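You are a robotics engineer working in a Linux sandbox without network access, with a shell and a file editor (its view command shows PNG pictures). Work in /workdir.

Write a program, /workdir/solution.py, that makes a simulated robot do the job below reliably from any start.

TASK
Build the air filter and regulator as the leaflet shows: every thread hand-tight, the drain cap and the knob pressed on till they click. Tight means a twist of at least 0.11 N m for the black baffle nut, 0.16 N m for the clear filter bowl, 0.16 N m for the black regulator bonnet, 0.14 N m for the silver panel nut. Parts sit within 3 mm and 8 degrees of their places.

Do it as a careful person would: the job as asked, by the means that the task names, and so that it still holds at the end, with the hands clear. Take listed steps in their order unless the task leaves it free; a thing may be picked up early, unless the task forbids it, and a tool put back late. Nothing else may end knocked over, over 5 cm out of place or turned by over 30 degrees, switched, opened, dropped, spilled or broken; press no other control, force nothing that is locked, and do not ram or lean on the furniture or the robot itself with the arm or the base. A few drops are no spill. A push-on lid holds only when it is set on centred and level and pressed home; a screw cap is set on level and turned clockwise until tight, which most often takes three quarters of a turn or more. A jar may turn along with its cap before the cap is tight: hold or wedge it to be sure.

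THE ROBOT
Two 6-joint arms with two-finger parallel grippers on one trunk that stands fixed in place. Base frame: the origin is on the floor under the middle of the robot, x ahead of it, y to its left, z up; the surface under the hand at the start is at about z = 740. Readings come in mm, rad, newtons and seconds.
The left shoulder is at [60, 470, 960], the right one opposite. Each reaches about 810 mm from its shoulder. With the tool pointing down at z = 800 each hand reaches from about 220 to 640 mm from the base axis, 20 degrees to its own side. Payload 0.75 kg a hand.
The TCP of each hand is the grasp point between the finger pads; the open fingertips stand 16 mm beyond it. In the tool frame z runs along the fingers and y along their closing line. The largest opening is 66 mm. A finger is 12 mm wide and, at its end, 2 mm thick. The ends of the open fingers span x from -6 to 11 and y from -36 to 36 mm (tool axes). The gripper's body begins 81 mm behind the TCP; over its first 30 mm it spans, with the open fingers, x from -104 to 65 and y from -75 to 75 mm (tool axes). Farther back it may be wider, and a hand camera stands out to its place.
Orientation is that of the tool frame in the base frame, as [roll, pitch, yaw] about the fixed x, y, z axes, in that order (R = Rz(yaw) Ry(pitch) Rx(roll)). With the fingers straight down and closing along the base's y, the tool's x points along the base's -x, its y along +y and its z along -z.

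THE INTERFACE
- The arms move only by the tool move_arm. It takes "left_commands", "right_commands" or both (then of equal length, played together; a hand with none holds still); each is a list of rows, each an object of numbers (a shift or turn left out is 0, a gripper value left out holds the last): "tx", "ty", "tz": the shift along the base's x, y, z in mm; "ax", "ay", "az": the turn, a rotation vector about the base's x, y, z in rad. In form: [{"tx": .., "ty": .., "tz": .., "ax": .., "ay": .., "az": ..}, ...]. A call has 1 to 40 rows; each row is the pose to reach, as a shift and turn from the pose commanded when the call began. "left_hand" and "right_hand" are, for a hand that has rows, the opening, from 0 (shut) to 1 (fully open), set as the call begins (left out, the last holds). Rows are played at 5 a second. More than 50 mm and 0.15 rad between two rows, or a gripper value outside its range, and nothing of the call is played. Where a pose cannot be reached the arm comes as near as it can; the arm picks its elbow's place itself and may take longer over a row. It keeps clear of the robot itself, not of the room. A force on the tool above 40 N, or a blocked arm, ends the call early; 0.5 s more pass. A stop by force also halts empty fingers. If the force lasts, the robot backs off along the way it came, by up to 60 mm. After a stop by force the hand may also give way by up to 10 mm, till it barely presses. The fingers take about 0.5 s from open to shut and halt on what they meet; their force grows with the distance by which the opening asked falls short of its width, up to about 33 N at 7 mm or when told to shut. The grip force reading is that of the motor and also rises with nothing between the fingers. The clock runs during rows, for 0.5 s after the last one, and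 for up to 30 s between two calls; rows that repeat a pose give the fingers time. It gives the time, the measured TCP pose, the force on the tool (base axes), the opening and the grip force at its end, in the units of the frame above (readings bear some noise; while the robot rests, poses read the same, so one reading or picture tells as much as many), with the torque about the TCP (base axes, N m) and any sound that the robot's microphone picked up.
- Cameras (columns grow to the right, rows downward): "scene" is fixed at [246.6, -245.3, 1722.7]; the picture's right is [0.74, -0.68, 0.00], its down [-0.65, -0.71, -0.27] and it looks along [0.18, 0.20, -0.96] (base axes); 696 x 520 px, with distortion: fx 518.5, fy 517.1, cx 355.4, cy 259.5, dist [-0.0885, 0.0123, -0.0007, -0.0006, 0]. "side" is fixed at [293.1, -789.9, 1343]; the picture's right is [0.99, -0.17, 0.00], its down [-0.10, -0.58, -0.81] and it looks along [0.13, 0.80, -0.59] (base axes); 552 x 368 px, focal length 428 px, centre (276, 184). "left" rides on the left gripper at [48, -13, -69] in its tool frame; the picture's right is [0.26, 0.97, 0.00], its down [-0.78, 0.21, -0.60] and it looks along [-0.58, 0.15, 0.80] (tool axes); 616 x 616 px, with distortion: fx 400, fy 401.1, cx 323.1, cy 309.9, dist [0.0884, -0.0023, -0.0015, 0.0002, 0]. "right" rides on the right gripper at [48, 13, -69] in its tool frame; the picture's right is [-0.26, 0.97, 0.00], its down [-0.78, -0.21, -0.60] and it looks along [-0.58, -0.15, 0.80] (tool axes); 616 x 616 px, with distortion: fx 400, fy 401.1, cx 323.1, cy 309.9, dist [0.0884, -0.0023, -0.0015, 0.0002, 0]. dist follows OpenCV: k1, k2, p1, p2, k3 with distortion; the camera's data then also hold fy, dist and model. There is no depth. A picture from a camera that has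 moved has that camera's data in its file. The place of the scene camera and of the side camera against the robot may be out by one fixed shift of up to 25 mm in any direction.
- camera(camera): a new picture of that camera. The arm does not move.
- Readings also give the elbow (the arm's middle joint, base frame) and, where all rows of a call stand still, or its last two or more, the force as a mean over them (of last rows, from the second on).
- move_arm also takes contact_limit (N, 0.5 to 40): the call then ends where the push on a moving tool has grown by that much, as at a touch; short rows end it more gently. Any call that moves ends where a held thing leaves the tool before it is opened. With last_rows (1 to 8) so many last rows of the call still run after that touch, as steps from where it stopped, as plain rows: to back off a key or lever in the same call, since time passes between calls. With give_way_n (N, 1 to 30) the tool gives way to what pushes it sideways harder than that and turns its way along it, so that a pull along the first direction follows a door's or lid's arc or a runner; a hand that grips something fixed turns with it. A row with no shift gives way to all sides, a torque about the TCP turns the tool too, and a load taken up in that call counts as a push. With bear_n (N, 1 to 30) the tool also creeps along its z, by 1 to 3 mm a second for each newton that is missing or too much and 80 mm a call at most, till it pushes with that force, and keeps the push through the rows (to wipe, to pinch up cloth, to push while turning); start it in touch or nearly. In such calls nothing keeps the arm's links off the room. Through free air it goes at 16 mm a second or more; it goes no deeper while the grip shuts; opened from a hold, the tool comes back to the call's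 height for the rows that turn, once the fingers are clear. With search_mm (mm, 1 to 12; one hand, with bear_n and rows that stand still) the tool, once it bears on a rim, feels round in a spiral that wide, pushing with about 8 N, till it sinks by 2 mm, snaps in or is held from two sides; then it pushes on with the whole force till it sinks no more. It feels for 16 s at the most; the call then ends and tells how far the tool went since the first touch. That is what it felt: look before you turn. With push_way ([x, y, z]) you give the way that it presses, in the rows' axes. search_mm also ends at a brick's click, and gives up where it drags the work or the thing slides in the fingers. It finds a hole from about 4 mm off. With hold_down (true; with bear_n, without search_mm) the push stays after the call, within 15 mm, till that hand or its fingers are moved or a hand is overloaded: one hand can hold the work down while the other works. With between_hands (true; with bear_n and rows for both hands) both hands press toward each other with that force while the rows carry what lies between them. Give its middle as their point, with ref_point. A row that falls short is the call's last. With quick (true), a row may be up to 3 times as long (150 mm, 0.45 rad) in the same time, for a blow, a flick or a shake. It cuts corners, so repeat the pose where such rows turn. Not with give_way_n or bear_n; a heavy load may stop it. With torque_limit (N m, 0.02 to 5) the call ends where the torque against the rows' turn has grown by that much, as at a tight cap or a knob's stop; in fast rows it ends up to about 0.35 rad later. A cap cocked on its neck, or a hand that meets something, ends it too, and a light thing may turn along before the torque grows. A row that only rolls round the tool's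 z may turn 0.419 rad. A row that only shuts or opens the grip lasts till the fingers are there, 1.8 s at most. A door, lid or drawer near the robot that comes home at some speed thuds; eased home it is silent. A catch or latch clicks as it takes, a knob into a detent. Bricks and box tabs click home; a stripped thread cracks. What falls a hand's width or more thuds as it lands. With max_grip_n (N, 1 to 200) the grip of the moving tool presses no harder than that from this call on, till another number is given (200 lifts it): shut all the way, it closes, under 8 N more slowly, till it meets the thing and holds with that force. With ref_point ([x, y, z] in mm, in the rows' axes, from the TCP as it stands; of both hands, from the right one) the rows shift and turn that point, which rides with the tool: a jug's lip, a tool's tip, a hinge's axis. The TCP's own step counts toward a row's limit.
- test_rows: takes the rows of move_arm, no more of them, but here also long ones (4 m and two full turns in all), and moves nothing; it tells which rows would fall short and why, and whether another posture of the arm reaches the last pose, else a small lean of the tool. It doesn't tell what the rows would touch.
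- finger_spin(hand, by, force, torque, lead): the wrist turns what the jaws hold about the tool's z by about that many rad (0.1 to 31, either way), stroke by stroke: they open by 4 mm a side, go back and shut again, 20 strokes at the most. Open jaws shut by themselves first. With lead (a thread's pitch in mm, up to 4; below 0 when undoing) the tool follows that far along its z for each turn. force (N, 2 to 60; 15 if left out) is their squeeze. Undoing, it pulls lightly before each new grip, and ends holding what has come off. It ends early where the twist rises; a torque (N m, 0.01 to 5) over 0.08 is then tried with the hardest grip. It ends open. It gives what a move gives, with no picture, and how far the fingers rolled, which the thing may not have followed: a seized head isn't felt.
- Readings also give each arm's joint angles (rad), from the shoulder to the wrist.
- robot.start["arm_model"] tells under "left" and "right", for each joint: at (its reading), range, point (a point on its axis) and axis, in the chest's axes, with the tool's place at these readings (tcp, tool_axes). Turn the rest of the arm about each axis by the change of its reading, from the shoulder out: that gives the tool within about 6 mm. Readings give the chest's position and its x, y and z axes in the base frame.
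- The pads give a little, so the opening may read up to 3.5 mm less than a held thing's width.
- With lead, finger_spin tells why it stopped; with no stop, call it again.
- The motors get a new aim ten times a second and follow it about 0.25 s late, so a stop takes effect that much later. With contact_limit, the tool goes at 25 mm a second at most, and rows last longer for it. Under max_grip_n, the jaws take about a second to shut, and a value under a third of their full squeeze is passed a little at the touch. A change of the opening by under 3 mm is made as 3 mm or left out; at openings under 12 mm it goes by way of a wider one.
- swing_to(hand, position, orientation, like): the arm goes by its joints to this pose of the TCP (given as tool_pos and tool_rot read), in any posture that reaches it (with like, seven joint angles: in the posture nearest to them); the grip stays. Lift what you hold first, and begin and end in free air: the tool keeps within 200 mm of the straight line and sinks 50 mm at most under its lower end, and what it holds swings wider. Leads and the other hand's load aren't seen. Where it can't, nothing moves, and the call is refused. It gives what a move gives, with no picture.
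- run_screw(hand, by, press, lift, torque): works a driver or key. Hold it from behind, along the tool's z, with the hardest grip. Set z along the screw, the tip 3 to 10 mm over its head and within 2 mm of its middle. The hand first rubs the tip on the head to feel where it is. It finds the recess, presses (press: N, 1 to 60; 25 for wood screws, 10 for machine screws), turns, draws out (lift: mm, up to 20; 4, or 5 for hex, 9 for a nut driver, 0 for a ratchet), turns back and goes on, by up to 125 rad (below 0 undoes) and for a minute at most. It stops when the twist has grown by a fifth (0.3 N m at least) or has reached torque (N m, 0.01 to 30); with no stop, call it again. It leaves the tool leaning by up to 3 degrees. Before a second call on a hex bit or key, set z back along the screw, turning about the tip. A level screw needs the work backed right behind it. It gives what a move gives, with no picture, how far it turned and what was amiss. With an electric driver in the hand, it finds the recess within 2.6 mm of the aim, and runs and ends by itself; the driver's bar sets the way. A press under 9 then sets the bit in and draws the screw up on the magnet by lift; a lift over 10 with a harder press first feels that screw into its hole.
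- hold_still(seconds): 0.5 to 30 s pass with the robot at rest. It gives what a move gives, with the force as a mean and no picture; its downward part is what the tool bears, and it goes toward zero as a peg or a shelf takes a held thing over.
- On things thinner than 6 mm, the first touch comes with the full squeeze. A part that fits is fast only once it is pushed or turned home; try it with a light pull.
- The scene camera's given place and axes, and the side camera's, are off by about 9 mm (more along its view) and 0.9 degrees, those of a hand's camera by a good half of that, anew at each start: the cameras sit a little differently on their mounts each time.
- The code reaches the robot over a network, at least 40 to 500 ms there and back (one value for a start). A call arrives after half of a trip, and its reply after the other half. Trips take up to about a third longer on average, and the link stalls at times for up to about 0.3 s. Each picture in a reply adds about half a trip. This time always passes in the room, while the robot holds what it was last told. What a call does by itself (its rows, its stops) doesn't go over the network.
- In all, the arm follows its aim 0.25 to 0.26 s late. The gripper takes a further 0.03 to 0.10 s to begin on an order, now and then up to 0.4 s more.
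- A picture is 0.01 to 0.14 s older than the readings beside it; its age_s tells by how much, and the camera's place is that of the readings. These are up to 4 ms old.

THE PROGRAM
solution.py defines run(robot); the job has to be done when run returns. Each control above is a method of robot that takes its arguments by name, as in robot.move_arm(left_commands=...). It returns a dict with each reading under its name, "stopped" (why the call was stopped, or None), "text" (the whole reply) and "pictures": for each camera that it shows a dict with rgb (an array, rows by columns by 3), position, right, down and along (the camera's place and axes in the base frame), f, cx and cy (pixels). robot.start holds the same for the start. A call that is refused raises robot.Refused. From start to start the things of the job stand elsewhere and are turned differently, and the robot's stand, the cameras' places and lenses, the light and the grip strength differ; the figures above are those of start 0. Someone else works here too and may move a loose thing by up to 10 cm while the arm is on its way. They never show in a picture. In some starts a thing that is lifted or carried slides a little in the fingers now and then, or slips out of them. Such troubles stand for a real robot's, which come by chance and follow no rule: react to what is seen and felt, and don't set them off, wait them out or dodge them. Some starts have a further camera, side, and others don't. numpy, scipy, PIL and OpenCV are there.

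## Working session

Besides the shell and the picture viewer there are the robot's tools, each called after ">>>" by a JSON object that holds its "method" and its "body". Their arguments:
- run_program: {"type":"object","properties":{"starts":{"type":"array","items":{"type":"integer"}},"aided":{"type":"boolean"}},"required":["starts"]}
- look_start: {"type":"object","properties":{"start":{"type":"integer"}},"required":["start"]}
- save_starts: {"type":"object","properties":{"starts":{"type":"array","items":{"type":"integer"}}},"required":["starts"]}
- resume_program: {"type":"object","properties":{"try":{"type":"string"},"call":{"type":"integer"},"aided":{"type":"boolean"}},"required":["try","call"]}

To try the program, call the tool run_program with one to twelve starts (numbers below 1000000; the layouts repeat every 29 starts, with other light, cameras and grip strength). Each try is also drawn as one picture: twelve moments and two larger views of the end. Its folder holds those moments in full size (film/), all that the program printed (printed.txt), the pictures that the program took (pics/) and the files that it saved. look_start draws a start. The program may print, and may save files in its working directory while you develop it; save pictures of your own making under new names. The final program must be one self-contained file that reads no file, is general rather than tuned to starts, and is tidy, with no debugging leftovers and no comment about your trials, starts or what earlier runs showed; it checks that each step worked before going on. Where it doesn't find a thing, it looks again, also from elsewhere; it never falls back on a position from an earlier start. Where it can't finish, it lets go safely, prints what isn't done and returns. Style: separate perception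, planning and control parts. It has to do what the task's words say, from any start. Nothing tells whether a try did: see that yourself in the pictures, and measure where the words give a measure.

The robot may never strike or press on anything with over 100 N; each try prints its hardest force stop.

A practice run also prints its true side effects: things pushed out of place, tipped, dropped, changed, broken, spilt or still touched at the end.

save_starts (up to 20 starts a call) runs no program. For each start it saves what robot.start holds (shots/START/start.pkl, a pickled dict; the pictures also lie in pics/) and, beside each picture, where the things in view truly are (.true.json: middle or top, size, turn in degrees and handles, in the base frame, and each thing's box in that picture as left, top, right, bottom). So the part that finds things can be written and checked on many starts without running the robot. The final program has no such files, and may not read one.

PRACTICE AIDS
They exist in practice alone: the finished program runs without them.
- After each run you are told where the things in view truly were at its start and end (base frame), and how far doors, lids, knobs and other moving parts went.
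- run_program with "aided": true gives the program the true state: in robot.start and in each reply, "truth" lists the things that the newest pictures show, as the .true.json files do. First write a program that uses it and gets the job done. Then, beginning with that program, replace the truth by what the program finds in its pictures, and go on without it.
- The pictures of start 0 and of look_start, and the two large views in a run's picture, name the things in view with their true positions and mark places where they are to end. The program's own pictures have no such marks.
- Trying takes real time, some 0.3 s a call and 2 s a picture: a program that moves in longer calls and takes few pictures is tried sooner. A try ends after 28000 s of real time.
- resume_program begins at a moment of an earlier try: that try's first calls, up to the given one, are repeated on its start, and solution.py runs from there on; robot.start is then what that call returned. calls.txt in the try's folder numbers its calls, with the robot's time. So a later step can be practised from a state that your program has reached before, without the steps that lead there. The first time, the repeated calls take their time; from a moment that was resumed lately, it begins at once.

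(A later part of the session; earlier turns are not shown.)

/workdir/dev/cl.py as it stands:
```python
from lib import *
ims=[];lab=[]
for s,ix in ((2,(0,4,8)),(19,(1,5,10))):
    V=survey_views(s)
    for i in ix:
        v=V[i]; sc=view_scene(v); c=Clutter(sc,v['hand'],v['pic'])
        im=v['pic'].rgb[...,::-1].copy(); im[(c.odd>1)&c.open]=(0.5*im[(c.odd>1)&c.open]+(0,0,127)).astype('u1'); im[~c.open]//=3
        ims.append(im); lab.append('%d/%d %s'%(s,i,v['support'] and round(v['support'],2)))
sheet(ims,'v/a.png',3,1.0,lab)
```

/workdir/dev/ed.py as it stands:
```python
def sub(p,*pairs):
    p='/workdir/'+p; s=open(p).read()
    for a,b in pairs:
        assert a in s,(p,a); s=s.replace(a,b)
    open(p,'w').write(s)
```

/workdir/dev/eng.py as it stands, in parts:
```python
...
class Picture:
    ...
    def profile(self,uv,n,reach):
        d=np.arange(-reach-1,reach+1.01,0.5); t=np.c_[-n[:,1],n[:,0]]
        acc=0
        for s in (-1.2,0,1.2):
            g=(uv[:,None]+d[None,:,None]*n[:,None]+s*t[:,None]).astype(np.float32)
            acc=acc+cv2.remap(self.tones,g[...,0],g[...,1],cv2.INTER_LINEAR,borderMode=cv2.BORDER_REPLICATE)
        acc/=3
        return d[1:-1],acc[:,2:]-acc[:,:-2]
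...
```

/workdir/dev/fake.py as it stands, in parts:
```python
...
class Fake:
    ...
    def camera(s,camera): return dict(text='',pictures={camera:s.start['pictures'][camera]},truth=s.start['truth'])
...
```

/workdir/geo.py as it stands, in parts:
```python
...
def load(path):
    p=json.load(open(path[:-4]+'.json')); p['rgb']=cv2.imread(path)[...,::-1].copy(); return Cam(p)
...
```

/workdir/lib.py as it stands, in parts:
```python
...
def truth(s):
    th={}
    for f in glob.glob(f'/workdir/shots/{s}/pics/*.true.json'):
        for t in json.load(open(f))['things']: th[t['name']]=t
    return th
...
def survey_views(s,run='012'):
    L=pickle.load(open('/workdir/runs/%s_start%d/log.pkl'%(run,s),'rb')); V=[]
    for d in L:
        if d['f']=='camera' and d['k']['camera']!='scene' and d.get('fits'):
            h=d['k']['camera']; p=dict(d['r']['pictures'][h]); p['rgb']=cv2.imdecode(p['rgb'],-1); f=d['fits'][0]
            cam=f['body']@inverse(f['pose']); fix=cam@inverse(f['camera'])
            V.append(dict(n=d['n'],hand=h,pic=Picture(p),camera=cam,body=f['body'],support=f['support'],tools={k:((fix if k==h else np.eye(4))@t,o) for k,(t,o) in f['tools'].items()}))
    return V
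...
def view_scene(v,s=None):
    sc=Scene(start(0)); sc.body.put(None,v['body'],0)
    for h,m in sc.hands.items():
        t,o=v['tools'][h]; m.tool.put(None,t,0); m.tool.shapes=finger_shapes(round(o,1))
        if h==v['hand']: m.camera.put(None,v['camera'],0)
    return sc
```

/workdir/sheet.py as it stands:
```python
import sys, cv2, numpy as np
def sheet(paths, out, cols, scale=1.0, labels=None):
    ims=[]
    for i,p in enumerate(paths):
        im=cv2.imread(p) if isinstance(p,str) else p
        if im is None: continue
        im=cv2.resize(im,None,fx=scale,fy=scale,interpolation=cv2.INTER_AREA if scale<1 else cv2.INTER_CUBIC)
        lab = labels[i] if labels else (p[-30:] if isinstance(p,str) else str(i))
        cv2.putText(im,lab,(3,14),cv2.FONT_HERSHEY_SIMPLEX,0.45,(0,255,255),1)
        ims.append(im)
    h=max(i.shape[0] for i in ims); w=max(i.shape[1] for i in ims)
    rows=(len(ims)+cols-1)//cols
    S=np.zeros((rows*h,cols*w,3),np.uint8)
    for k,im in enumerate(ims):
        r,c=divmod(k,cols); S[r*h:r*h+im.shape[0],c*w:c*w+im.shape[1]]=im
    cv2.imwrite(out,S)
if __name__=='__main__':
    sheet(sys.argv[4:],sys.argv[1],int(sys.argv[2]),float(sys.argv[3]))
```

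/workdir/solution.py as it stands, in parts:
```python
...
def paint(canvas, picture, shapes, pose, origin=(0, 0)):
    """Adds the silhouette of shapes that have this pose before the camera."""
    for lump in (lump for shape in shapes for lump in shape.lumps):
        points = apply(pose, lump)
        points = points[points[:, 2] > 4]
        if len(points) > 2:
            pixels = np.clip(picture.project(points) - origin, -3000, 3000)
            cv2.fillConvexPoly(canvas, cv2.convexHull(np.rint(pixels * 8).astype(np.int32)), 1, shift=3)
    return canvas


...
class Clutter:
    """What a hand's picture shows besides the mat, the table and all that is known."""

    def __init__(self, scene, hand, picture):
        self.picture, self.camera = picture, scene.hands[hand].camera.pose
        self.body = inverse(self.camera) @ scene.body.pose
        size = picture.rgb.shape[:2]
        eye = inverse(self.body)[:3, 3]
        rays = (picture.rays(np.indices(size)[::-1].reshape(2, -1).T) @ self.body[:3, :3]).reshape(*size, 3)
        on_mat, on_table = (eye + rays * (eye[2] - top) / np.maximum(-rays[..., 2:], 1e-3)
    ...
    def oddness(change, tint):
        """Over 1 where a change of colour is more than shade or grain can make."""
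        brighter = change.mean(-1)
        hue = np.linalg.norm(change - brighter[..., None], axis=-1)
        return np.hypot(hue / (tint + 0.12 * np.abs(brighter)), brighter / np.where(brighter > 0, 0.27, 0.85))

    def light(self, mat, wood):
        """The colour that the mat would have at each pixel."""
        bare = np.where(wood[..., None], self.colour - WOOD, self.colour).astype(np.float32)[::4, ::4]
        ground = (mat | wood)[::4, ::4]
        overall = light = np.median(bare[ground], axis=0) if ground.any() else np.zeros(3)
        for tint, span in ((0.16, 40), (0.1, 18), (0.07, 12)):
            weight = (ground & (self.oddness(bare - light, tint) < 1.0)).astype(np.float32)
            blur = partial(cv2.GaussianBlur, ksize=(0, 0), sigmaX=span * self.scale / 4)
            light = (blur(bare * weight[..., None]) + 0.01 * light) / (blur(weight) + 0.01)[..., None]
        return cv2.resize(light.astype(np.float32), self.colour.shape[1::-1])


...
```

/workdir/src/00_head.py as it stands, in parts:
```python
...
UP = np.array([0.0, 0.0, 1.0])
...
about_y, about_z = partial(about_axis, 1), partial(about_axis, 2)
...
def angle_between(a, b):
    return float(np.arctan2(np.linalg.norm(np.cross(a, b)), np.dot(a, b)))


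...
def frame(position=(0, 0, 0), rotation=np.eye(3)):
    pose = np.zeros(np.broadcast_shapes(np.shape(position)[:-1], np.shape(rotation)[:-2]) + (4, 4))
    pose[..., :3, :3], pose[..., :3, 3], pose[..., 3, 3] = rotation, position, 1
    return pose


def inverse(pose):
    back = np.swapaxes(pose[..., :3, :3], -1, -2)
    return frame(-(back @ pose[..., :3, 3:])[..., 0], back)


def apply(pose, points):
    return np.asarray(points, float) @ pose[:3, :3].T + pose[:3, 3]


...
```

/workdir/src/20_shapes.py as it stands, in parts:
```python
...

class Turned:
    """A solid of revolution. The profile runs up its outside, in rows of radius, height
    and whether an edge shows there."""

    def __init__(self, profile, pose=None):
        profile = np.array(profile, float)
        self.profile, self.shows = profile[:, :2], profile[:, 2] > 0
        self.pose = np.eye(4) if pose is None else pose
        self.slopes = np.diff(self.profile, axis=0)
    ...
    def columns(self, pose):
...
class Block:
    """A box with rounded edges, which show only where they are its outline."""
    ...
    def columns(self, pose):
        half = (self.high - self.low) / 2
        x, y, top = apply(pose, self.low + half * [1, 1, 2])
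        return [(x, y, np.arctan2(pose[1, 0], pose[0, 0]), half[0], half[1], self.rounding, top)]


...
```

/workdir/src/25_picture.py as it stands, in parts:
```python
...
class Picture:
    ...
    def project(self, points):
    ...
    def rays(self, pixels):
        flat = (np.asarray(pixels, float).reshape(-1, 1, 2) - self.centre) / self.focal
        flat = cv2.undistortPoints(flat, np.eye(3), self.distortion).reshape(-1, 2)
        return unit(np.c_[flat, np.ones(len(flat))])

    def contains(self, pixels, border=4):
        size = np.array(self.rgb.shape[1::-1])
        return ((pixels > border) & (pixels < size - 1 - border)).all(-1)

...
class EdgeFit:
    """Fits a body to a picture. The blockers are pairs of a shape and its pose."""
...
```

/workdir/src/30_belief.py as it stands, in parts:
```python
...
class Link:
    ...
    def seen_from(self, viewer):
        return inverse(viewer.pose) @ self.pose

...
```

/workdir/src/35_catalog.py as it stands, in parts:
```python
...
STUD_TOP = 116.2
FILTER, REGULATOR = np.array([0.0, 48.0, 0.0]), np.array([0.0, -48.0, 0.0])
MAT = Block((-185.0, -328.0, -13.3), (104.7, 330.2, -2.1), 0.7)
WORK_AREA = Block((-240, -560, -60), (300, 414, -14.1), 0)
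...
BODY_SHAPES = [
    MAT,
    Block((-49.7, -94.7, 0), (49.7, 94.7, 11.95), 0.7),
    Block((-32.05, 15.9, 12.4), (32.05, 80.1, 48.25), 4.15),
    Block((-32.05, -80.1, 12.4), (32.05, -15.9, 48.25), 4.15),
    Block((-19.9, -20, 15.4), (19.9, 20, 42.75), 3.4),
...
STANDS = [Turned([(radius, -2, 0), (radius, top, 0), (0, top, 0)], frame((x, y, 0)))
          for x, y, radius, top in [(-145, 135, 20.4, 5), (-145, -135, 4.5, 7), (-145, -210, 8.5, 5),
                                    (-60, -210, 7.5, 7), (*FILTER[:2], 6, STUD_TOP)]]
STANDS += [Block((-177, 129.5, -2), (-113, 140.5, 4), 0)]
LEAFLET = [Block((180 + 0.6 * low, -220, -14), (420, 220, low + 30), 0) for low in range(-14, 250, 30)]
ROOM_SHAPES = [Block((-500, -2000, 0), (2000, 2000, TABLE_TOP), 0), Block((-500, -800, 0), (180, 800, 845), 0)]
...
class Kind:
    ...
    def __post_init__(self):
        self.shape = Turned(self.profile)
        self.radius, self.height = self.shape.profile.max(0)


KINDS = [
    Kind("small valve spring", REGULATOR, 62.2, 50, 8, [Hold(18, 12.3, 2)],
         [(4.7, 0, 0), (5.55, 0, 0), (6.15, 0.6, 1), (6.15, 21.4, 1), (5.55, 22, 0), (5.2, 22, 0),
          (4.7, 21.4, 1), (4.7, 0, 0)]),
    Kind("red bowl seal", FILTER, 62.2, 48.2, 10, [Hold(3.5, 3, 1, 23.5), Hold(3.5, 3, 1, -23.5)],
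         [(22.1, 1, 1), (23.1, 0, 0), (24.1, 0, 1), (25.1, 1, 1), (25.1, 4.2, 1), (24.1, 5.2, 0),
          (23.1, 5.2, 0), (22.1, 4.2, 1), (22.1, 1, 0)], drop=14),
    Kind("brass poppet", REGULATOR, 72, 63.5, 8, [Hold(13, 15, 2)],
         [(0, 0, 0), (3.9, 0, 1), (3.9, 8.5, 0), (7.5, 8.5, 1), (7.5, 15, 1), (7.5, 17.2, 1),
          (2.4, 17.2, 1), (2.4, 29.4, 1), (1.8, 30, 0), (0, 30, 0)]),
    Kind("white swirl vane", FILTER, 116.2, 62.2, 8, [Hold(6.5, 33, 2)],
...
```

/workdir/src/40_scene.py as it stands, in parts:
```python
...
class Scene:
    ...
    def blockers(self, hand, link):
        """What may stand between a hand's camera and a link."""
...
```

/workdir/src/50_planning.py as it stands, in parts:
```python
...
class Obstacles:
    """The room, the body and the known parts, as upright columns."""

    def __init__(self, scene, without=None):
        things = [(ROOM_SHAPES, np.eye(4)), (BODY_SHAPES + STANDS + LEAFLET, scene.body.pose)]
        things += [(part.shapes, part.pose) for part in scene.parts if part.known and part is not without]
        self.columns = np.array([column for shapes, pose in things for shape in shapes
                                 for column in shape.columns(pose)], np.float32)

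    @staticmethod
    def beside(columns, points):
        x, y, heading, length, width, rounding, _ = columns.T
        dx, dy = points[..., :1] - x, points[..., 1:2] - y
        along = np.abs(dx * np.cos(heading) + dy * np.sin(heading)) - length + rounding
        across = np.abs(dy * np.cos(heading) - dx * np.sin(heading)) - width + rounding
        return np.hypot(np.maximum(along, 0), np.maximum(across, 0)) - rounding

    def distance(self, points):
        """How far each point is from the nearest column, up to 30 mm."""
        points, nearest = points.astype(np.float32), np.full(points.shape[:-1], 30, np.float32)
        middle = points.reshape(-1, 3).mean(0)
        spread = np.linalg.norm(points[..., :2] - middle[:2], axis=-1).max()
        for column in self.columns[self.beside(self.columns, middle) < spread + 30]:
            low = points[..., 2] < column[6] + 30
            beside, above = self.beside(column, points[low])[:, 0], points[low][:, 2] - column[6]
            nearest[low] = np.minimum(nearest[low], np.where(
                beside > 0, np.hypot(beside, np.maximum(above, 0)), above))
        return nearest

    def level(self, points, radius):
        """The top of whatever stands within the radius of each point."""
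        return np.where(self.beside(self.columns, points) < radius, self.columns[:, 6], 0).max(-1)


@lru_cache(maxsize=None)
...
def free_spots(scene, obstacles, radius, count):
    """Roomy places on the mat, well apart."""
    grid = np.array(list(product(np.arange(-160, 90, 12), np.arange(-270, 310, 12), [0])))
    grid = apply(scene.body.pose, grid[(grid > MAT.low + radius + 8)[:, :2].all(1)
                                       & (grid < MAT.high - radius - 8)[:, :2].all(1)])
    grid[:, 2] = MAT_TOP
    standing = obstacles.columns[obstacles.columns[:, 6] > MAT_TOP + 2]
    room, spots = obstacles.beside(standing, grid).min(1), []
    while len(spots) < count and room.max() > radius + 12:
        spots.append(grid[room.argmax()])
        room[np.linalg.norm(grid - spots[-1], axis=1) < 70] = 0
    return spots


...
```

```bash
cd /workdir && python3 - <<'EOF'
exec(open('dev/ed.py').read())
sub('src/35_catalog.py',("MAT = Block((-185.0, -328.0, -13.3), (104.7, 330.2, -2.1), 0.7)","MAT = Block((-194.7, -329.5, -13.3), (104.7, 329.8, -2.1), 0.7)"),
("""                                    (-60, -210, 7.5, 7), (*FILTER[:2], 6, STUD_TOP)]]""","""                                    (-60, -210, 7.5, 7)]]"""),
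("LEAFLET = [","STUD_ROOM = Turned([(6, 0, 0), (6, STUD_TOP, 0)], frame(FILTER))\nLEAFLET = ["),
("""        self.radius, self.height = self.shape.profile.max(0)
""","""        self.radius, self.height = self.shape.profile.max(0)

    @cached_property
    def rests(self):
        \"\"\"The tilts at which it can lie still on a flat top.\"\"\"
        corners = np.vstack([self.shape.profile, self.shape.profile * [-1, 1]]) - [0, self.height / 2]
        hull, tilts = ConvexHull(corners), []
        for ends, (out, up, _) in zip(corners[hull.simplices], hull.equations):
            low, high = sorted(ends @ [-up, out])
            if out > -1e-6 and high - low > 5 and low < 2.5 and high > -2.5:
                tilts.append(np.arccos(-up))
        return sorted(tilts)
"""))
sub('src/50_planning.py',("BODY_SHAPES + STANDS + LEAFLET","BODY_SHAPES + STANDS + LEAFLET + [STUD_ROOM]"),
("""    @staticmethod
    def beside(columns, points):
        x, y, heading, length, width, rounding, _ = columns.T
        dx, dy = points[..., :1] - x, points[..., 1:2] - y
        along = np.abs(dx * np.cos(heading) + dy * np.sin(heading)) - length + rounding
        across = np.abs(dy * np.cos(heading) - dx * np.sin(heading)) - width + rounding
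        return np.hypot(np.maximum(along, 0), np.maximum(across, 0)) - rounding

""",""),("self.beside(self.columns, middle)","beside(self.columns, middle)"),
("""            beside, above = self.beside(column, points[low])[:, 0], points[low][:, 2] - column[6]
            nearest[low] = np.minimum(nearest[low], np.where(
                beside > 0, np.hypot(beside, np.maximum(above, 0)), above))""","""            off, above = beside(column, points[low])[:, 0], points[low][:, 2] - column[6]
            nearest[low] = np.minimum(nearest[low], np.where(off > 0, np.hypot(off, np.maximum(above, 0)), above))"""),
("""

    def level(self, points, radius):
        \"\"\"The top of whatever stands within the radius of each point.\"\"\"
        return np.where(self.beside(self.columns, points) < radius, self.columns[:, 6], 0).max(-1)""",""),
("obstacles.beside(standing","beside(standing"))
sub('src/20_shapes.py',("class Turned:",'''def beside(columns, points):
    """How far each point lies outside each column, seen from above."""
    x, y, heading, length, width, rounding, _ = columns.T
    dx, dy = points[..., :1] - x, points[..., 1:2] - y
    along = np.abs(dx * np.cos(heading) + dy * np.sin(heading)) - length + rounding
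    across = np.abs(dy * np.cos(heading) - dx * np.sin(heading)) - width + rounding
    return np.hypot(np.maximum(along, 0), np.maximum(across, 0)) - rounding


class Turned:'''))
EOF
cat > src/45_finding.py <<'EOF'


# =====================================================================================
# Perception: finding the parts that lie about. What differs from the bare mat and table is
# matched with each part's silhouette in the ways it can rest, then with its edges and colour.
# Poses are in the body's frame. Colours are logarithms of red, green and blue, less the mat's.
# =====================================================================================

WOOD = np.array([0.28, 0.02, -0.21], np.float32)
GROUND = np.array([column for shape in [WORK_AREA, *BODY_SHAPES[:2], STANDS[0]]
                   for column in shape.columns(np.eye(4))])
LEANS = np.radians([18, 29, 40])


def paint(canvas, picture, shapes, pose, origin=(0, 0)):
    """Adds the silhouette of shapes that have this pose before the camera."""
    for lump in (lump for shape in shapes for lump in shape.lumps):
        points = apply(pose, lump)
        points = points[points[:, 2] > 4]
        if len(points) > 2:
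            pixels = np.clip(picture.project(points) - origin, -3000, 3000)
            cv2.fillConvexPoly(canvas, cv2.convexHull(np.rint(pixels * 8).astype(np.int32)), 1, shift=3)
    return canvas


@lru_cache(maxsize=None)
def disc(radius):
    return cv2.getStructuringElement(cv2.MORPH_ELLIPSE, (2 * radius + 1,) * 2)


def grown(mask, pixels):
    return cv2.dilate(mask.astype(np.uint8), disc(pixels)) > 0


def within(block, points):
    return ((points > block.low) & (points < block.high))[..., :2].all(-1)


@dataclass
class Rest:
    """A way in which a part may lie: how it is turned, on what, and how sure that makes its pose."""
    kind: Kind
    rotation: np.ndarray
    ground: float
    spread: tuple

    @cached_property
    def level(self):
        """The height of the part's middle."""
        return self.ground - ((self.kind.shape.rings - UP * self.kind.height / 2) @ self.rotation[2]).min()

    def along(self, eye, ray):
        middle = eye + ray * (self.level - eye[2]) / min(ray[2], -0.05)
        return frame(middle - self.rotation[:, 2] * self.kind.height / 2, self.rotation)


def rests_near(kind, point):
    """The ways in which a part may rest about here: flat on what is there, or leaning off the mat."""
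    around = point + about_z(np.arange(8) * np.pi / 4)[:, :, 0] * (10 + 0.3 * kind.height)
    grounds = np.where(beside(GROUND, np.vstack([around, point])) <= 0, GROUND[:, 6], -np.inf).max(1)
    for ground, tilt in product(np.unique(grounds[np.isfinite(grounds)]), kind.rests):
        if np.sin(tilt) < 0.01:
            yield Rest(kind, about_y(tilt), ground, (3, 3, 0.6, 0.006, 0.006, 0))
        else:
            for heading in np.arange(12) * np.pi / 6:
                yield Rest(kind, about_z(heading) @ about_y(tilt), ground, (3, 3, 0.8, 0.04, 0.04, 0.17))
    outward = (point - np.clip(point, MAT.low + kind.radius, MAT.high - kind.radius))[:2]
    if 0 < np.linalg.norm(outward) < 2.5 * kind.radius + 10:
        for lean in LEANS:
            yield Rest(kind, about_z(np.arctan2(*outward[::-1])) @ about_y(lean), WORK_AREA.high[2],
                       (3, 3, 1.5, 0.12, 0.12, 0))


@dataclass
class Find:
    rest: Rest
    pose: np.ndarray
    merit: float

    @property
    def middle(self):
        return apply(self.pose, UP * self.rest.kind.height / 2)


class Clutter:
    """What a hand's picture shows besides the mat, the table and all that is known."""

    def __init__(self, scene, hand, picture):
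        self.picture, camera = picture, scene.hands[hand].camera
        self.body = scene.body.seen_from(camera)
        self.blockers = scene.blockers(hand, None)
        size = picture.rgb.shape[:2]
        self.eye = inverse(self.body)[:3, 3]
        self.rays = picture.rays(np.indices(size)[::-1].reshape(2, -1).T).reshape(*size, 3) @ self.body[:3, :3]
        on_mat, on_table = (self.eye + self.rays * (self.eye[2] - top) / np.maximum(-self.rays[..., 2:], 1e-3)
                            for top in (MAT.high[2], WORK_AREA.high[2]))
        mat = within(MAT, on_mat)
        wood = within(WORK_AREA, on_table) & ~mat & ~within(MAT, on_table)
        self.scale = picture.focal[0] / (self.eye[2] - MAT.high[2])

        known = paint(np.zeros(size, np.uint8), picture, LEAFLET + STANDS[1:], self.body)
        for shape, pose in self.blockers:
            paint(known, picture, [shape], pose)
        self.open = ~grown(known, 3) & (mat | within(WORK_AREA, on_table))
        margin = int(1.5 + 1.5 * self.scale)
        mat, wood = ~grown(~mat, margin), ~grown(~wood, margin)

        self.colour = np.log(cv2.GaussianBlur(picture.rgb.astype(np.float32), (0, 0), 0.8) + 6)
        self.colour -= self.light(mat & self.open, wood & self.open)
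        hue = WOOD - WOOD.mean()
        woodiness = np.where(mat | wood, wood, np.clip(self.colour @ hue / (hue @ hue), 0, 1)).astype(np.float32)
        oddness = self.oddness(self.colour - woodiness[..., None] * WOOD, np.where(mat, 0.055, 0.11), 0.65)
        self.odd = np.where(self.open, np.clip(oddness - 0.5, 0, 1), 0.5).astype(np.float32)

    @staticmethod
    def oddness(change, tint, shade):
        """Over 1 where a change of colour is more than shade or grain can make."""
        brighter = change.mean(-1)
        hue = np.linalg.norm(change - brighter[..., None], axis=-1)
        return np.hypot(hue / (tint + 0.12 * np.abs(brighter)), brighter / np.where(brighter > 0, 0.27, shade))

    def light(self, mat, wood):
        """The colour that the mat would have at each pixel."""
        bare = np.where(wood[..., None], self.colour - WOOD, self.colour)[::4, ::4]
        ground = (mat | wood)[::4, ::4]
        light = np.median(bare[ground], axis=0) if ground.any() else np.zeros(3)
        for tint, span in ((0.16, 60), (0.1, 30), (0.07, 16)):
            weight = (ground & (self.oddness(bare - light, tint, 0.3) < 1.0)).astype(np.float32)
            blur = partial(cv2.GaussianBlur, ksize=(0, 0), sigmaX=span * self.scale / 4)
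            light = (blur(bare * weight[..., None]) + 0.02 * light) / (blur(weight) + 0.02)[..., None]
        return cv2.resize(light.astype(np.float32), self.colour.shape[1::-1])

    def patches(self):
        """The pixels (columns and rows) of each odd patch that is large enough for a part."""
        odd = self.odd > 0.5
        count, labels = cv2.connectedComponents(grown(odd, 2).astype(np.uint8))
        pixels, labels = np.argwhere(odd)[:, ::-1], labels[odd]
        patches = (pixels[labels == label] for label in range(1, count))
        return [patch for patch in patches if len(patch) > 25 * self.scale ** 2]

    def silhouette(self, kind, pose):
        """A part's silhouette with a border, and the pixel at which the middle of that is."""
        seen = self.body @ pose
        middle = apply(seen, UP * kind.height / 2)
        pixel = np.rint(self.picture.project(middle)).astype(int)
        half = int(min(np.abs(self.picture.project(apply(seen, kind.shape.rings)) - pixel).max(), 300)) + 5
        canvas = np.zeros((2 * half + 1,) * 2, np.uint8)
        return paint(canvas, self.picture, [kind.shape], seen, pixel - half), pixel

    @staticmethod
    def around(image, low, high, fill):
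        """The part of an image from one pixel to another, filled out where it has none."""
        size = np.array(image.shape[1::-1])
        first, last = np.clip(low, 0, size), np.clip(high + 1, 0, size)
        part = np.full((*(high + 1 - low)[::-1], *image.shape[2:]), fill, image.dtype)
        if (last > first).all():
            (a, b), (c, d) = first - low, last - low
            part[b:d, a:c] = image[first[1]:last[1], first[0]:last[0]]
        return part

    def match(self, rest, low, high):
        """Where between two pixels a part's rim best has odd pixels inside it and plain ones outside."""
        middle = (low + high) // 2
        inside, _ = self.silhouette(rest.kind, rest.along(self.eye, self.rays[middle[1], middle[0]]))
        inner, outer = inside - cv2.erode(inside, disc(3)), cv2.dilate(inside, disc(4)) - cv2.dilate(inside, disc(1))
        rim = (inner / max(inner.sum(), 1) - outer / max(outer.sum(), 1)).astype(np.float32)
        half = len(inside) // 2
        merits = cv2.matchTemplate(self.around(self.odd, low - half, high + half, 0.5), rim, cv2.TM_CCORR)
        row, column = np.unravel_index(merits.argmax(), merits.shape)
        return Find(rest, rest.along(self.eye, self.rays[low[1] + row, low[0] + column]), float(merits.max()))

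    def mean_colour(self, kind, pose):
        inside, pixel = self.silhouette(kind, pose)
        box = pixel - len(inside) // 2, pixel + len(inside) // 2
        weights = cv2.erode(inside, disc(1)) * self.around(self.odd * self.open, *box, 0) ** 2
        return (self.around(self.colour, *box, 0) * weights[..., None]).sum((0, 1)) / max(weights.sum(), 1e-6)

    def confirmed(self, find):
        """The find with its pose fitted to the edges, and a merit that counts them and its colour."""
        kind, axes = find.rest.kind, np.kron(np.eye(2), self.body[:3, :3])
        sighting = EdgeFit(self.picture, [kind.shape], self.blockers).best(
            self.body @ find.pose, axes @ np.diag(np.square(find.rest.spread)) @ axes.T)
        if sighting is None:
            return Find(find.rest, find.pose, 0.0)
        pose = inverse(self.body) @ sighting.pose
        found = Find(find.rest, pose, find.merit * sighting.merit)
        found.info = (find.merit, sighting.support, sighting.surprise, sighting.samples, self.mean_colour(kind, pose))
        return found

    def finds(self, kinds):
        for patch in self.patches():
            low, high = patch.min(0), patch.max(0)
            ray = self.rays[tuple((low + high)[::-1] // 2)]
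            matches = []
            for kind in kinds:
                point = self.eye + ray * (min(kind.radius, kind.height / 2) - 8 - self.eye[2]) / min(ray[2], -0.05)
                size = 2 * kind.radius * self.picture.focal[0] / np.linalg.norm(point - self.eye)
                if (high - low).max() > 0.6 * size:
                    tried = [self.match(rest, low, high) for rest in rests_near(kind, point)]
                    matches += sorted(tried, key=lambda find: -find.merit)[:3]
            best = max([find.merit for find in matches], default=0)
            for find in matches:
                if find.merit > max(0.25, 0.7 * best):
                    yield self.confirmed(find)
EOF
python3 - <<'EOF'
from lib import *
for k in KINDS: print(k.name,np.degrees(k.rests).round())
V=survey_views(2); v=V[4]; sc=view_scene(v); t=time.time(); c=Clutter(sc,v['hand'],v['pic']); print(time.time()-t)
F=list(c.finds(KINDS)); print(time.time()-t,len(F))
for f in sorted(F,key=lambda f:-f.merit)[:40]: print(f.rest.kind.name,f.middle.round(),np.degrees(angle_between(f.pose[:3,2],UP)).round(),round(f.merit,2),np.round(f.info[:4],2),f.info[4])
EOF
python3 - < dev/cl.py
```

```text
small valve spring [  0.  90. 180.]
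red bowl seal [  0. 180.]
brass poppet [  0.  90. 113.]
white swirl vane [  0.  90. 180.]
white valve seat [  0.  90. 180.]
bronze filter element [  0.  90. 180.]
black diaphragm [  0. 138. 180.]
black baffle nut [  0. 117. 180.]
green main spring [  0.  90. 180.]
steel spring button [  0.  57.  90. 180.]
black regulator bonnet [  0.  90. 105. 180.]
clear filter bowl [  0.  90. 180.]
silver panel nut [  0.  90. 180.]
black bowl guard [  0.  90. 180.]
blue adjusting knob [  0.  90. 180.]
orange drain cap [  0.  90. 180.]
0.19109535217285156
9.361227035522461 101
orange drain cap [-60. 211.   5.] 180.0 0.64 [ 0.86  0.74  0.04 25.  ] [ 0.45 -0.31 -0.54]
orange drain cap [-60. 211.   5.] 0.0 0.62 [ 0.82  0.75  0.05 37.  ] [ 0.45 -0.31 -0.54]
bronze filter element [-145.  291.   14.] 0.0 0.59 [ 0.89  0.66  0.03 71.  ] [ 0.17 -0.14 -0.57]
bronze filter element [-145.  291.   14.] 180.0 0.59 [ 0.89  0.66  0.02 65.  ] [ 0.17 -0.14 -0.58]
black baffle nut [-170.  341.    3.] 34.0 0.55 [ 0.8   0.69  0.9  71.  ] [-1.39 -1.49 -1.38]
clear filter bowl [ 50. 206.  46.] 0.0 0.52 [  0.66   0.79   0.36 109.  ] [-0.13 -0.08  0.07]
black baffle nut [-171.  342.   -0.] 31.0 0.51 [ 0.72  0.71  0.24 71.  ] [-1.39 -1.49 -1.38]
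white valve seat [-145.  293.    9.] 180.0 0.47 [ 0.9   0.52  0.39 44.  ] [ 0.15 -0.15 -0.58]
white swirl vane [-145.  216.    4.] 0.0 0.45 [ 0.52  0.86  0.1  84.  ] [0.35 0.3  0.35]
black baffle nut [-147.  215.    5.] 0.0 0.44 [ 0.65  0.69  0.01 80.  ] [0.35 0.3  0.35]
white swirl vane [-145.  216.    4.] 180.0 0.41 [ 0.52  0.8   0.03 45.  ] [0.35 0.3  0.35]
white valve seat [-146.  292.    9.] 0.0 0.41 [ 0.92  0.45  0.03 70.  ] [ 0.16 -0.14 -0.57]
black baffle nut [-171.  342.   -1.] 117.0 0.4 [ 0.69  0.59  0.49 50.  ] [-1.38 -1.48 -1.37]
orange drain cap [-58. 213.   6.] 90.0 0.32 [ 0.79  0.42  1.41 33.  ] [ 0.39 -0.33 -0.55]
white valve seat [-144.  216.    9.] 180.0 0.32 [ 0.46  0.7   0.02 44.  ] [0.35 0.29 0.35]
red bowl seal [ 51. 206.   1.] 0.0 0.31 [  0.53   0.59   0.49 106.  ] [-0.2  -0.15 -0.  ]
small valve spring [-146.  218.    9.] 180.0 0.31 [ 0.52  0.59  0.63 28.  ] [0.34 0.29 0.34]
red bowl seal [ 50. 206.   0.] 180.0 0.3 [  0.53   0.56   0.04 141.  ] [-0.25 -0.18 -0.02]
black bowl guard [-25. 291.  28.] 0.0 0.3 [  0.37   0.82   0.36 148.  ] [-0.88 -0.89 -0.85]
brass poppet [-143.  217.   13.] 0.0 0.3 [ 0.65  0.46  0.51 51.  ] [0.37 0.32 0.37]
black bowl guard [-25. 291.  28.] 180.0 0.3 [  0.37   0.81   0.38 173.  ] [-0.88 -0.89 -0.85]
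black regulator bonnet [-30. 287.  30.] 180.0 0.29 [  0.46   0.64   0.36 141.  ] [-0.9  -0.9  -0.87]
steel spring button [-60. 213.   9.] 90.0 0.29 [ 0.67  0.44  1.71 38.  ] [ 0.38 -0.34 -0.55]
clear filter bowl [-30. 289.  34.] 180.0 0.28 [  0.4    0.7    0.41 112.  ] [-0.89 -0.89 -0.86]
white swirl vane [-171.  341.    1.] 43.0 0.27 [ 0.61  0.46  2.03 82.  ] [-1.39 -1.49 -1.39]
steel spring button [-60. 210.   9.] 91.0 0.27 [ 0.64  0.43  0.14 53.  ] [ 0.39 -0.31 -0.52]
white valve seat [-169.  339.    0.] 90.0 0.27 [ 0.56  0.49  1.49 50.  ] [-1.39 -1.49 -1.38]
black diaphragm [-169.  343.    1.] 31.0 0.27 [  0.59   0.45   0.7  107.  ] [-1.38 -1.48 -1.38]
steel spring button [-58. 214.   9.] 91.0 0.26 [ 0.64  0.41  0.34 40.  ] [ 0.38 -0.33 -0.55]
small valve spring [-146.  218.    9.] 0.0 0.26 [ 0.52  0.5   0.71 33.  ] [0.33 0.29 0.34]
black diaphragm [-168.  342.    4.] 37.0 0.25 [  0.58   0.43   0.23 103.  ] [-1.39 -1.49 -1.39]
steel spring button [-136.  125.    8.] 58.0 0.22 [ 0.37  0.6   1.26 48.  ] [ 0.19 -0.14 -0.23]
black diaphragm [-149.  152.    7.] 139.0 0.22 [ 0.36  0.62  0.47 53.  ] [ 0.24 -0.16 -0.27]
steel spring button [  8. 294.   9.] 90.0 0.22 [ 0.36  0.61  0.57 37.  ] [-0.98 -0.97 -0.93]
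black diaphragm [-147.  154.   14.] 140.0 0.22 [ 0.36  0.61  0.6  54.  ] [ 0.24 -0.17 -0.27]
black regulator bonnet [-31. 287.  42.] 180.0 0.22 [  0.34   0.64   0.46 143.  ] [-0.88 -0.88 -0.85]
orange drain cap [  9. 292.   7.] 90.0 0.21 [ 0.38  0.55  0.61 31.  ] [-0.99 -0.99 -0.96]
black regulator bonnet [ 53. 205.  42.] 0.0 0.19 [  0.52   0.38   0.63 138.  ] [-0.11 -0.07  0.07]
small valve spring [110. 192.   4.] 90.0 0.19 [ 0.46  0.42  0.14 21.  ] [-0.06 -0.04  0.1 ]
small valve spring [-157.  154.    4.] 90.0 0.19 [ 0.38  0.5   1.39 21.  ] [ 0.02 -0.46 -0.55]
```

View /workdir/v/a.png

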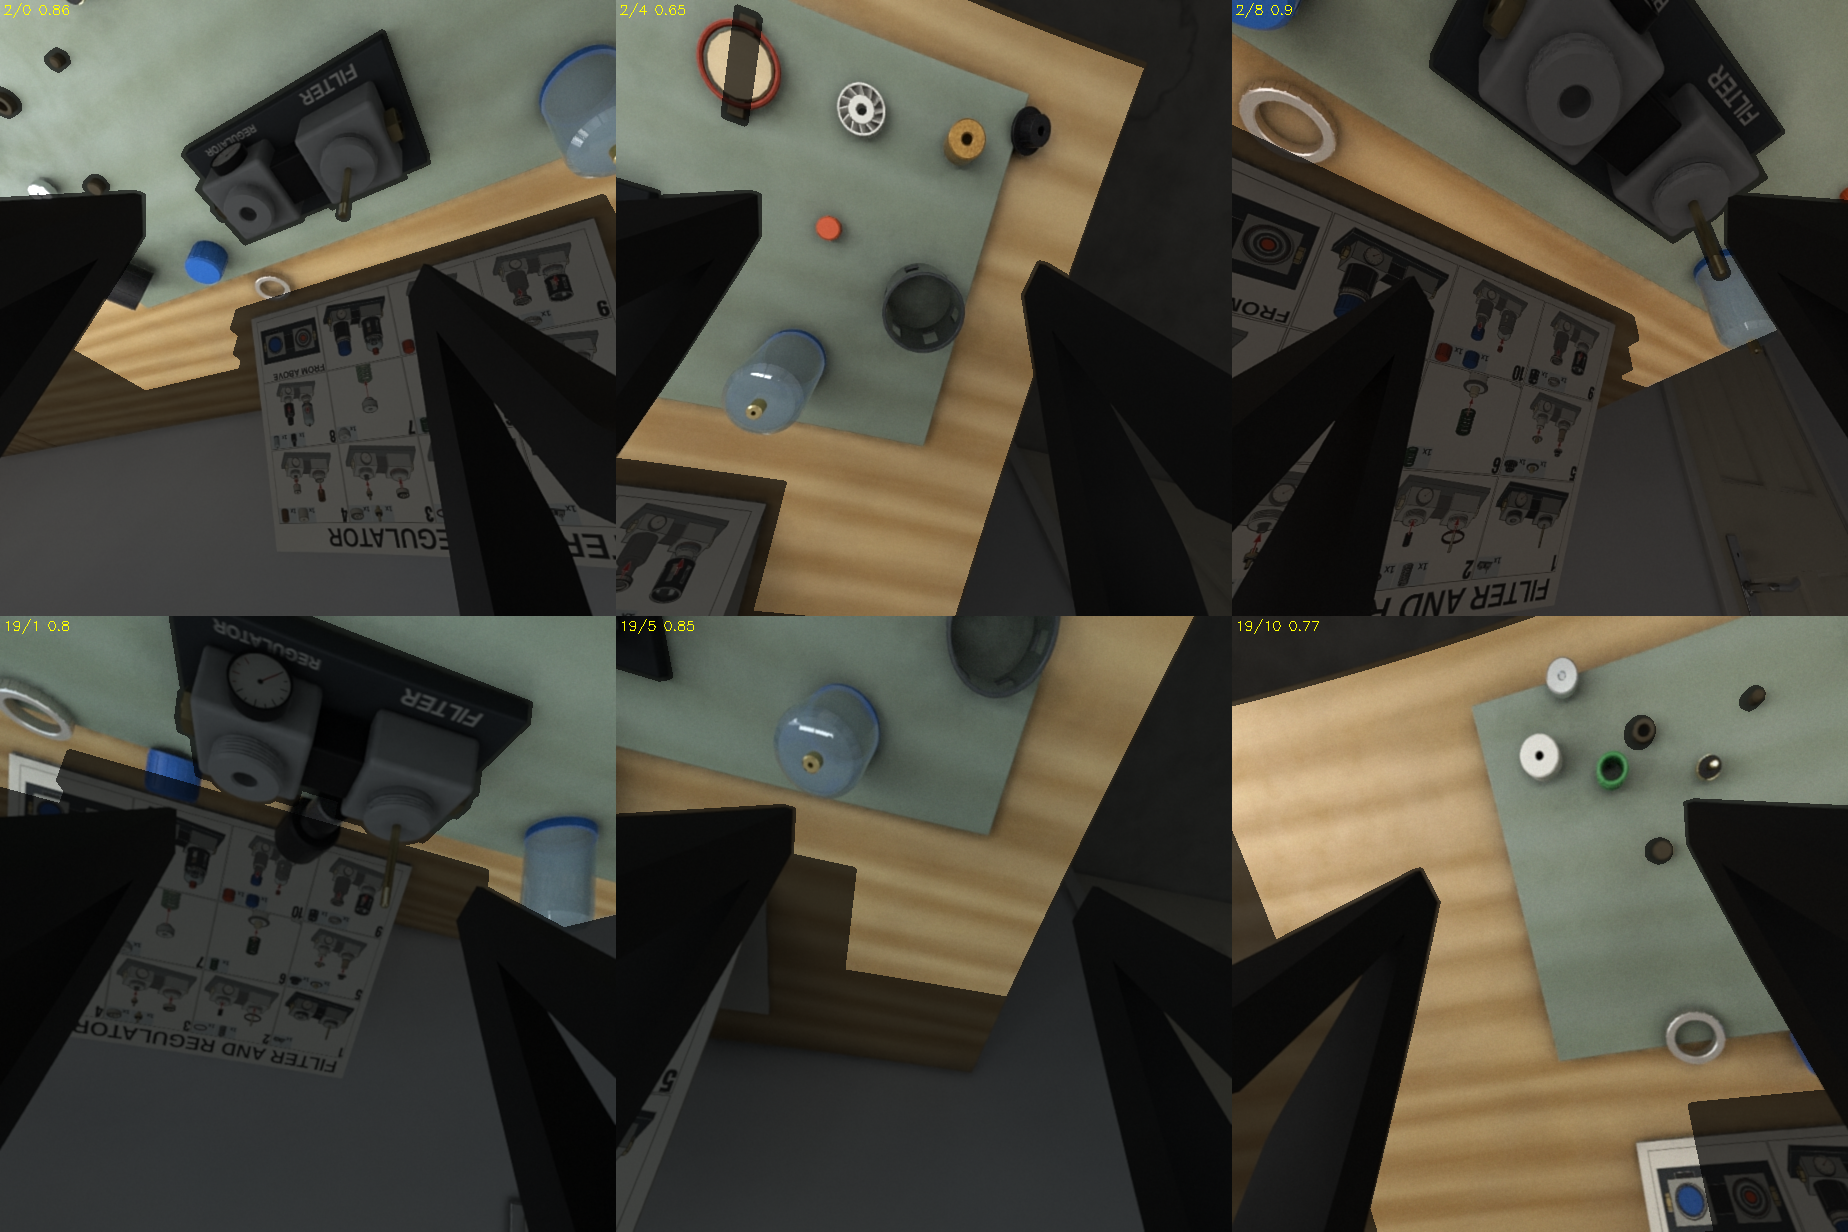

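```bash
cd /workdir && cat > dev/col.py <<'EOF'
from lib import *
import multiprocessing as mp
cv2.setNumThreads(1)
def one(s):
    T=truth(s); o=np.array(T['clear filter bowl']['centre'][:2])-[540,190]; out=[]
    for i,v in enumerate(survey_views(s)):
        if not v['support'] or v['support']<0.6: continue
        sc=view_scene(v); c=Clutter(sc,v['hand'],v['pic'])
        for k in KINDS:
            if k.name not in T: continue
            m=np.array(T[k.name]['centre'])-[490+o[0],-15+o[1],754.1]; q=apply(c.body,m); px=np.rint(v['pic'].project(q)).astype(int)
            if q[2]<50 or not v['pic'].contains(px,12): continue
            tried=[c.match(r,px-6,px+6) for r in rests_near(k,m) if abs(np.degrees(angle_between(r.rotation[:,2],UP))-T[k.name]['tilt'])<9]
            if not tried: print('no rest',s,k.name,T[k.name]['tilt']); continue
            F=[c.confirmed(f) for f in sorted(tried,key=lambda f:-f.merit)[:2]]; f=max(F,key=lambda f:f.merit)
            if hasattr(f,'info'):
                ins,p=c.silhouette(k,f.pose); box=p-len(ins)//2,p+len(ins)//2; op=c.around(c.open,*box,False); od=c.around(c.odd,*box,0)
                out.append(dict(s=s,i=i,k=k.name,err=f.middle-m,info=f.info,merit=f.merit,open=op[ins>0].mean(),px=c.around(c.colour,*box,0)[(ins>0)&op&(od>.5)],dist=np.linalg.norm(q),tilt=T[k.name]['tilt'],fit=np.degrees(angle_between(f.pose[:3,2],UP))))
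    return out
with mp.get_context('fork').Pool(2) as P: R=sum(P.map(one,[2,4,9,15,16,19,23,27,28,35]),[])
pickle.dump(R,open('/tmp/col.pkl','wb'))
EOF
cp dev/col.py /tmp/col_run.py; sed -i '1i import sys; sys.path.insert(0,"/workdir")' /tmp/col_run.py; time python3 /tmp/col_run.py 2>&1 | sort | uniq -c | tail; cat > dev/col2.py <<'EOF'
from lib import *
R=pickle.load(open('/tmp/col.pkl','rb'))
for k in KINDS:
    r=[x for x in R if x['k']==k.name and x['open']>0.85]
    if not r: print(k.name); continue
    C=np.array([x['info'][4] for x in r]); b=C.mean(1); H=C-b[:,None]
    best=[max([x['merit'] for x in R if x['k']==k.name and x['s']==s],default=0) for s in [2,4,9,15,16,19,23,27,28,35]]
    print('%-22s n%3d b %.2f [%.2f %.2f] hue'%(k.name,len(r),np.median(b),*np.percentile(b,[2,98])),np.median(H,0),H.std(0),'rim',np.percentile([x['info'][0] for x in r],[5,50]),'sup',np.percentile([x['info'][1] for x in r],[5,50]),'best',np.round(best,1))
EOF
python3 - < dev/col2.py
```

```text
small valve spring     n 25 b 0.08 [-0.25 0.30] hue [-0.01 -0.04  0.06] [0.01 0.   0.01] rim [0.28 0.42] sup [0.72 0.8 ] best [0.  0.3 0.4 0.3 0.4 0.3 0.5 0.6 0.5 0.4]
red bowl seal
brass poppet           n 26 b -0.84 [-0.97 -0.37] hue [ 0.09  0.   -0.09] [0.03 0.02 0.04] rim [0.62 0.79] sup [0.69 0.81] best [0.7 0.7 0.6 0.2 0.5 0.6 0.7 0.7 0.7 0. ]
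white swirl vane       n 10 b 0.31 [0.24 0.34] hue [ 0.02 -0.04  0.02] [0.01 0.   0.01] rim [0.38 0.51] sup [0.82 0.86] best [0.4 0.5 0.3 0.4 0.4 0.4 0.4 0.6 0.5 0.5]
white valve seat       n 14 b 0.47 [0.07 0.60] hue [ 0.01 -0.05  0.03] [0.02 0.01 0.02] rim [0.21 0.56] sup [0.71 0.76] best [0.5 0.4 0.4 0.4 0.3 0.4 0.4 0.4 0.5 0.5]
bronze filter element  n 10 b -0.19 [-0.29 -0.17] hue [ 0.35  0.04 -0.4 ] [0.01 0.   0.01] rim [0.84 0.9 ] sup [0.66 0.68] best [0.6 0.6 0.7 0.6 0.7 0.6 0.6 0.7 0.6 0.6]
black diaphragm        n 30 b -0.45 [-0.61 0.12] hue [ 0.06 -0.03 -0.03] [0.02 0.01 0.03] rim [0.54 0.72] sup [0.77 0.87] best [0.8 0.6 0.6 0.6 0.6 0.7 0.7 0.5 0.8 0.8]
black baffle nut       n 23 b -1.37 [-1.48 -1.21] hue [ 0.01 -0.07  0.05] [0.02 0.01 0.02] rim [0.6  0.76] sup [0.7  0.78] best [0.5 0.6 0.7 0.6 0.  0.6 0.7 0.6 0.7 0.7]
green main spring      n 14 b -0.70 [-0.84 -0.54] hue [-0.17  0.25 -0.07] [0.04 0.03 0.04] rim [0.64 0.89] sup [0.76 0.84] best [0.8 0.6 0.8 0.8 0.  0.7 0.8 0.3 0.8 0.8]
steel spring button    n 21 b 0.13 [-0.02 0.62] hue [ 0.01 -0.05  0.04] [0.03 0.01 0.03] rim [0.24 0.46] sup [0.62 0.75] best [0.2 0.3 0.5 0.5 0.3 0.4 0.3 0.3 0.5 0.4]
black regulator bonnet n 17 b -1.12 [-1.54 -1.00] hue [ 0.02 -0.07  0.05] [0.04 0.02 0.05] rim [0.28 0.45] sup [0.48 0.7 ] best [0.4 0.4 0.3 0.2 0.3 0.1 0.3 0.1 0.3 0.5]
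clear filter bowl      n 31 b -0.05 [-0.28 0.14] hue [-0.1  -0.04  0.14] [0.02 0.   0.03] rim [0.38 0.62] sup [0.73 0.8 ] best [0.6 0.6 0.5 0.6 0.5 0.6 0.6 0.5 0.4 0.5]
silver panel nut       n 51 b 0.09 [-0.10 0.40] hue [ 0.08 -0.05 -0.03] [0.03 0.01 0.03] rim [0.25 0.47] sup [0.62 0.71] best [0.4 0.5 0.3 0.3 0.5 0.4 0.4 0.5 0.4 0.3]
black bowl guard       n 10 b -0.87 [-1.09 -0.81] hue [-0.01 -0.01  0.03] [0.   0.01 0.01] rim [0.35 0.37] sup [0.7  0.83] best [0.3 0.3 0.3 0.3 0.3 0.3 0.4 0.3 0.3 0.4]
blue adjusting knob    n 43 b -0.40 [-0.75 -0.12] hue [-0.56 -0.04  0.6 ] [0.04 0.01 0.03] rim [0.41 0.72] sup [0.78 0.85] best [0.8 0.6 0.6 0.7 0.7 0.6 0.5 0.7 0.4 0.7]
orange drain cap       n 20 b -0.43 [-0.53 -0.10] hue [ 0.72 -0.13 -0.59] [0.07 0.02 0.08] rim [0.71 0.84] sup [0.73 0.81] best [0.7 0.7 0.7 0.7 0.5 0.6 0.7 0.5 0.7 0.7]
real	0m50.775s
user	1m28.935s
sys	0m2.707s
```

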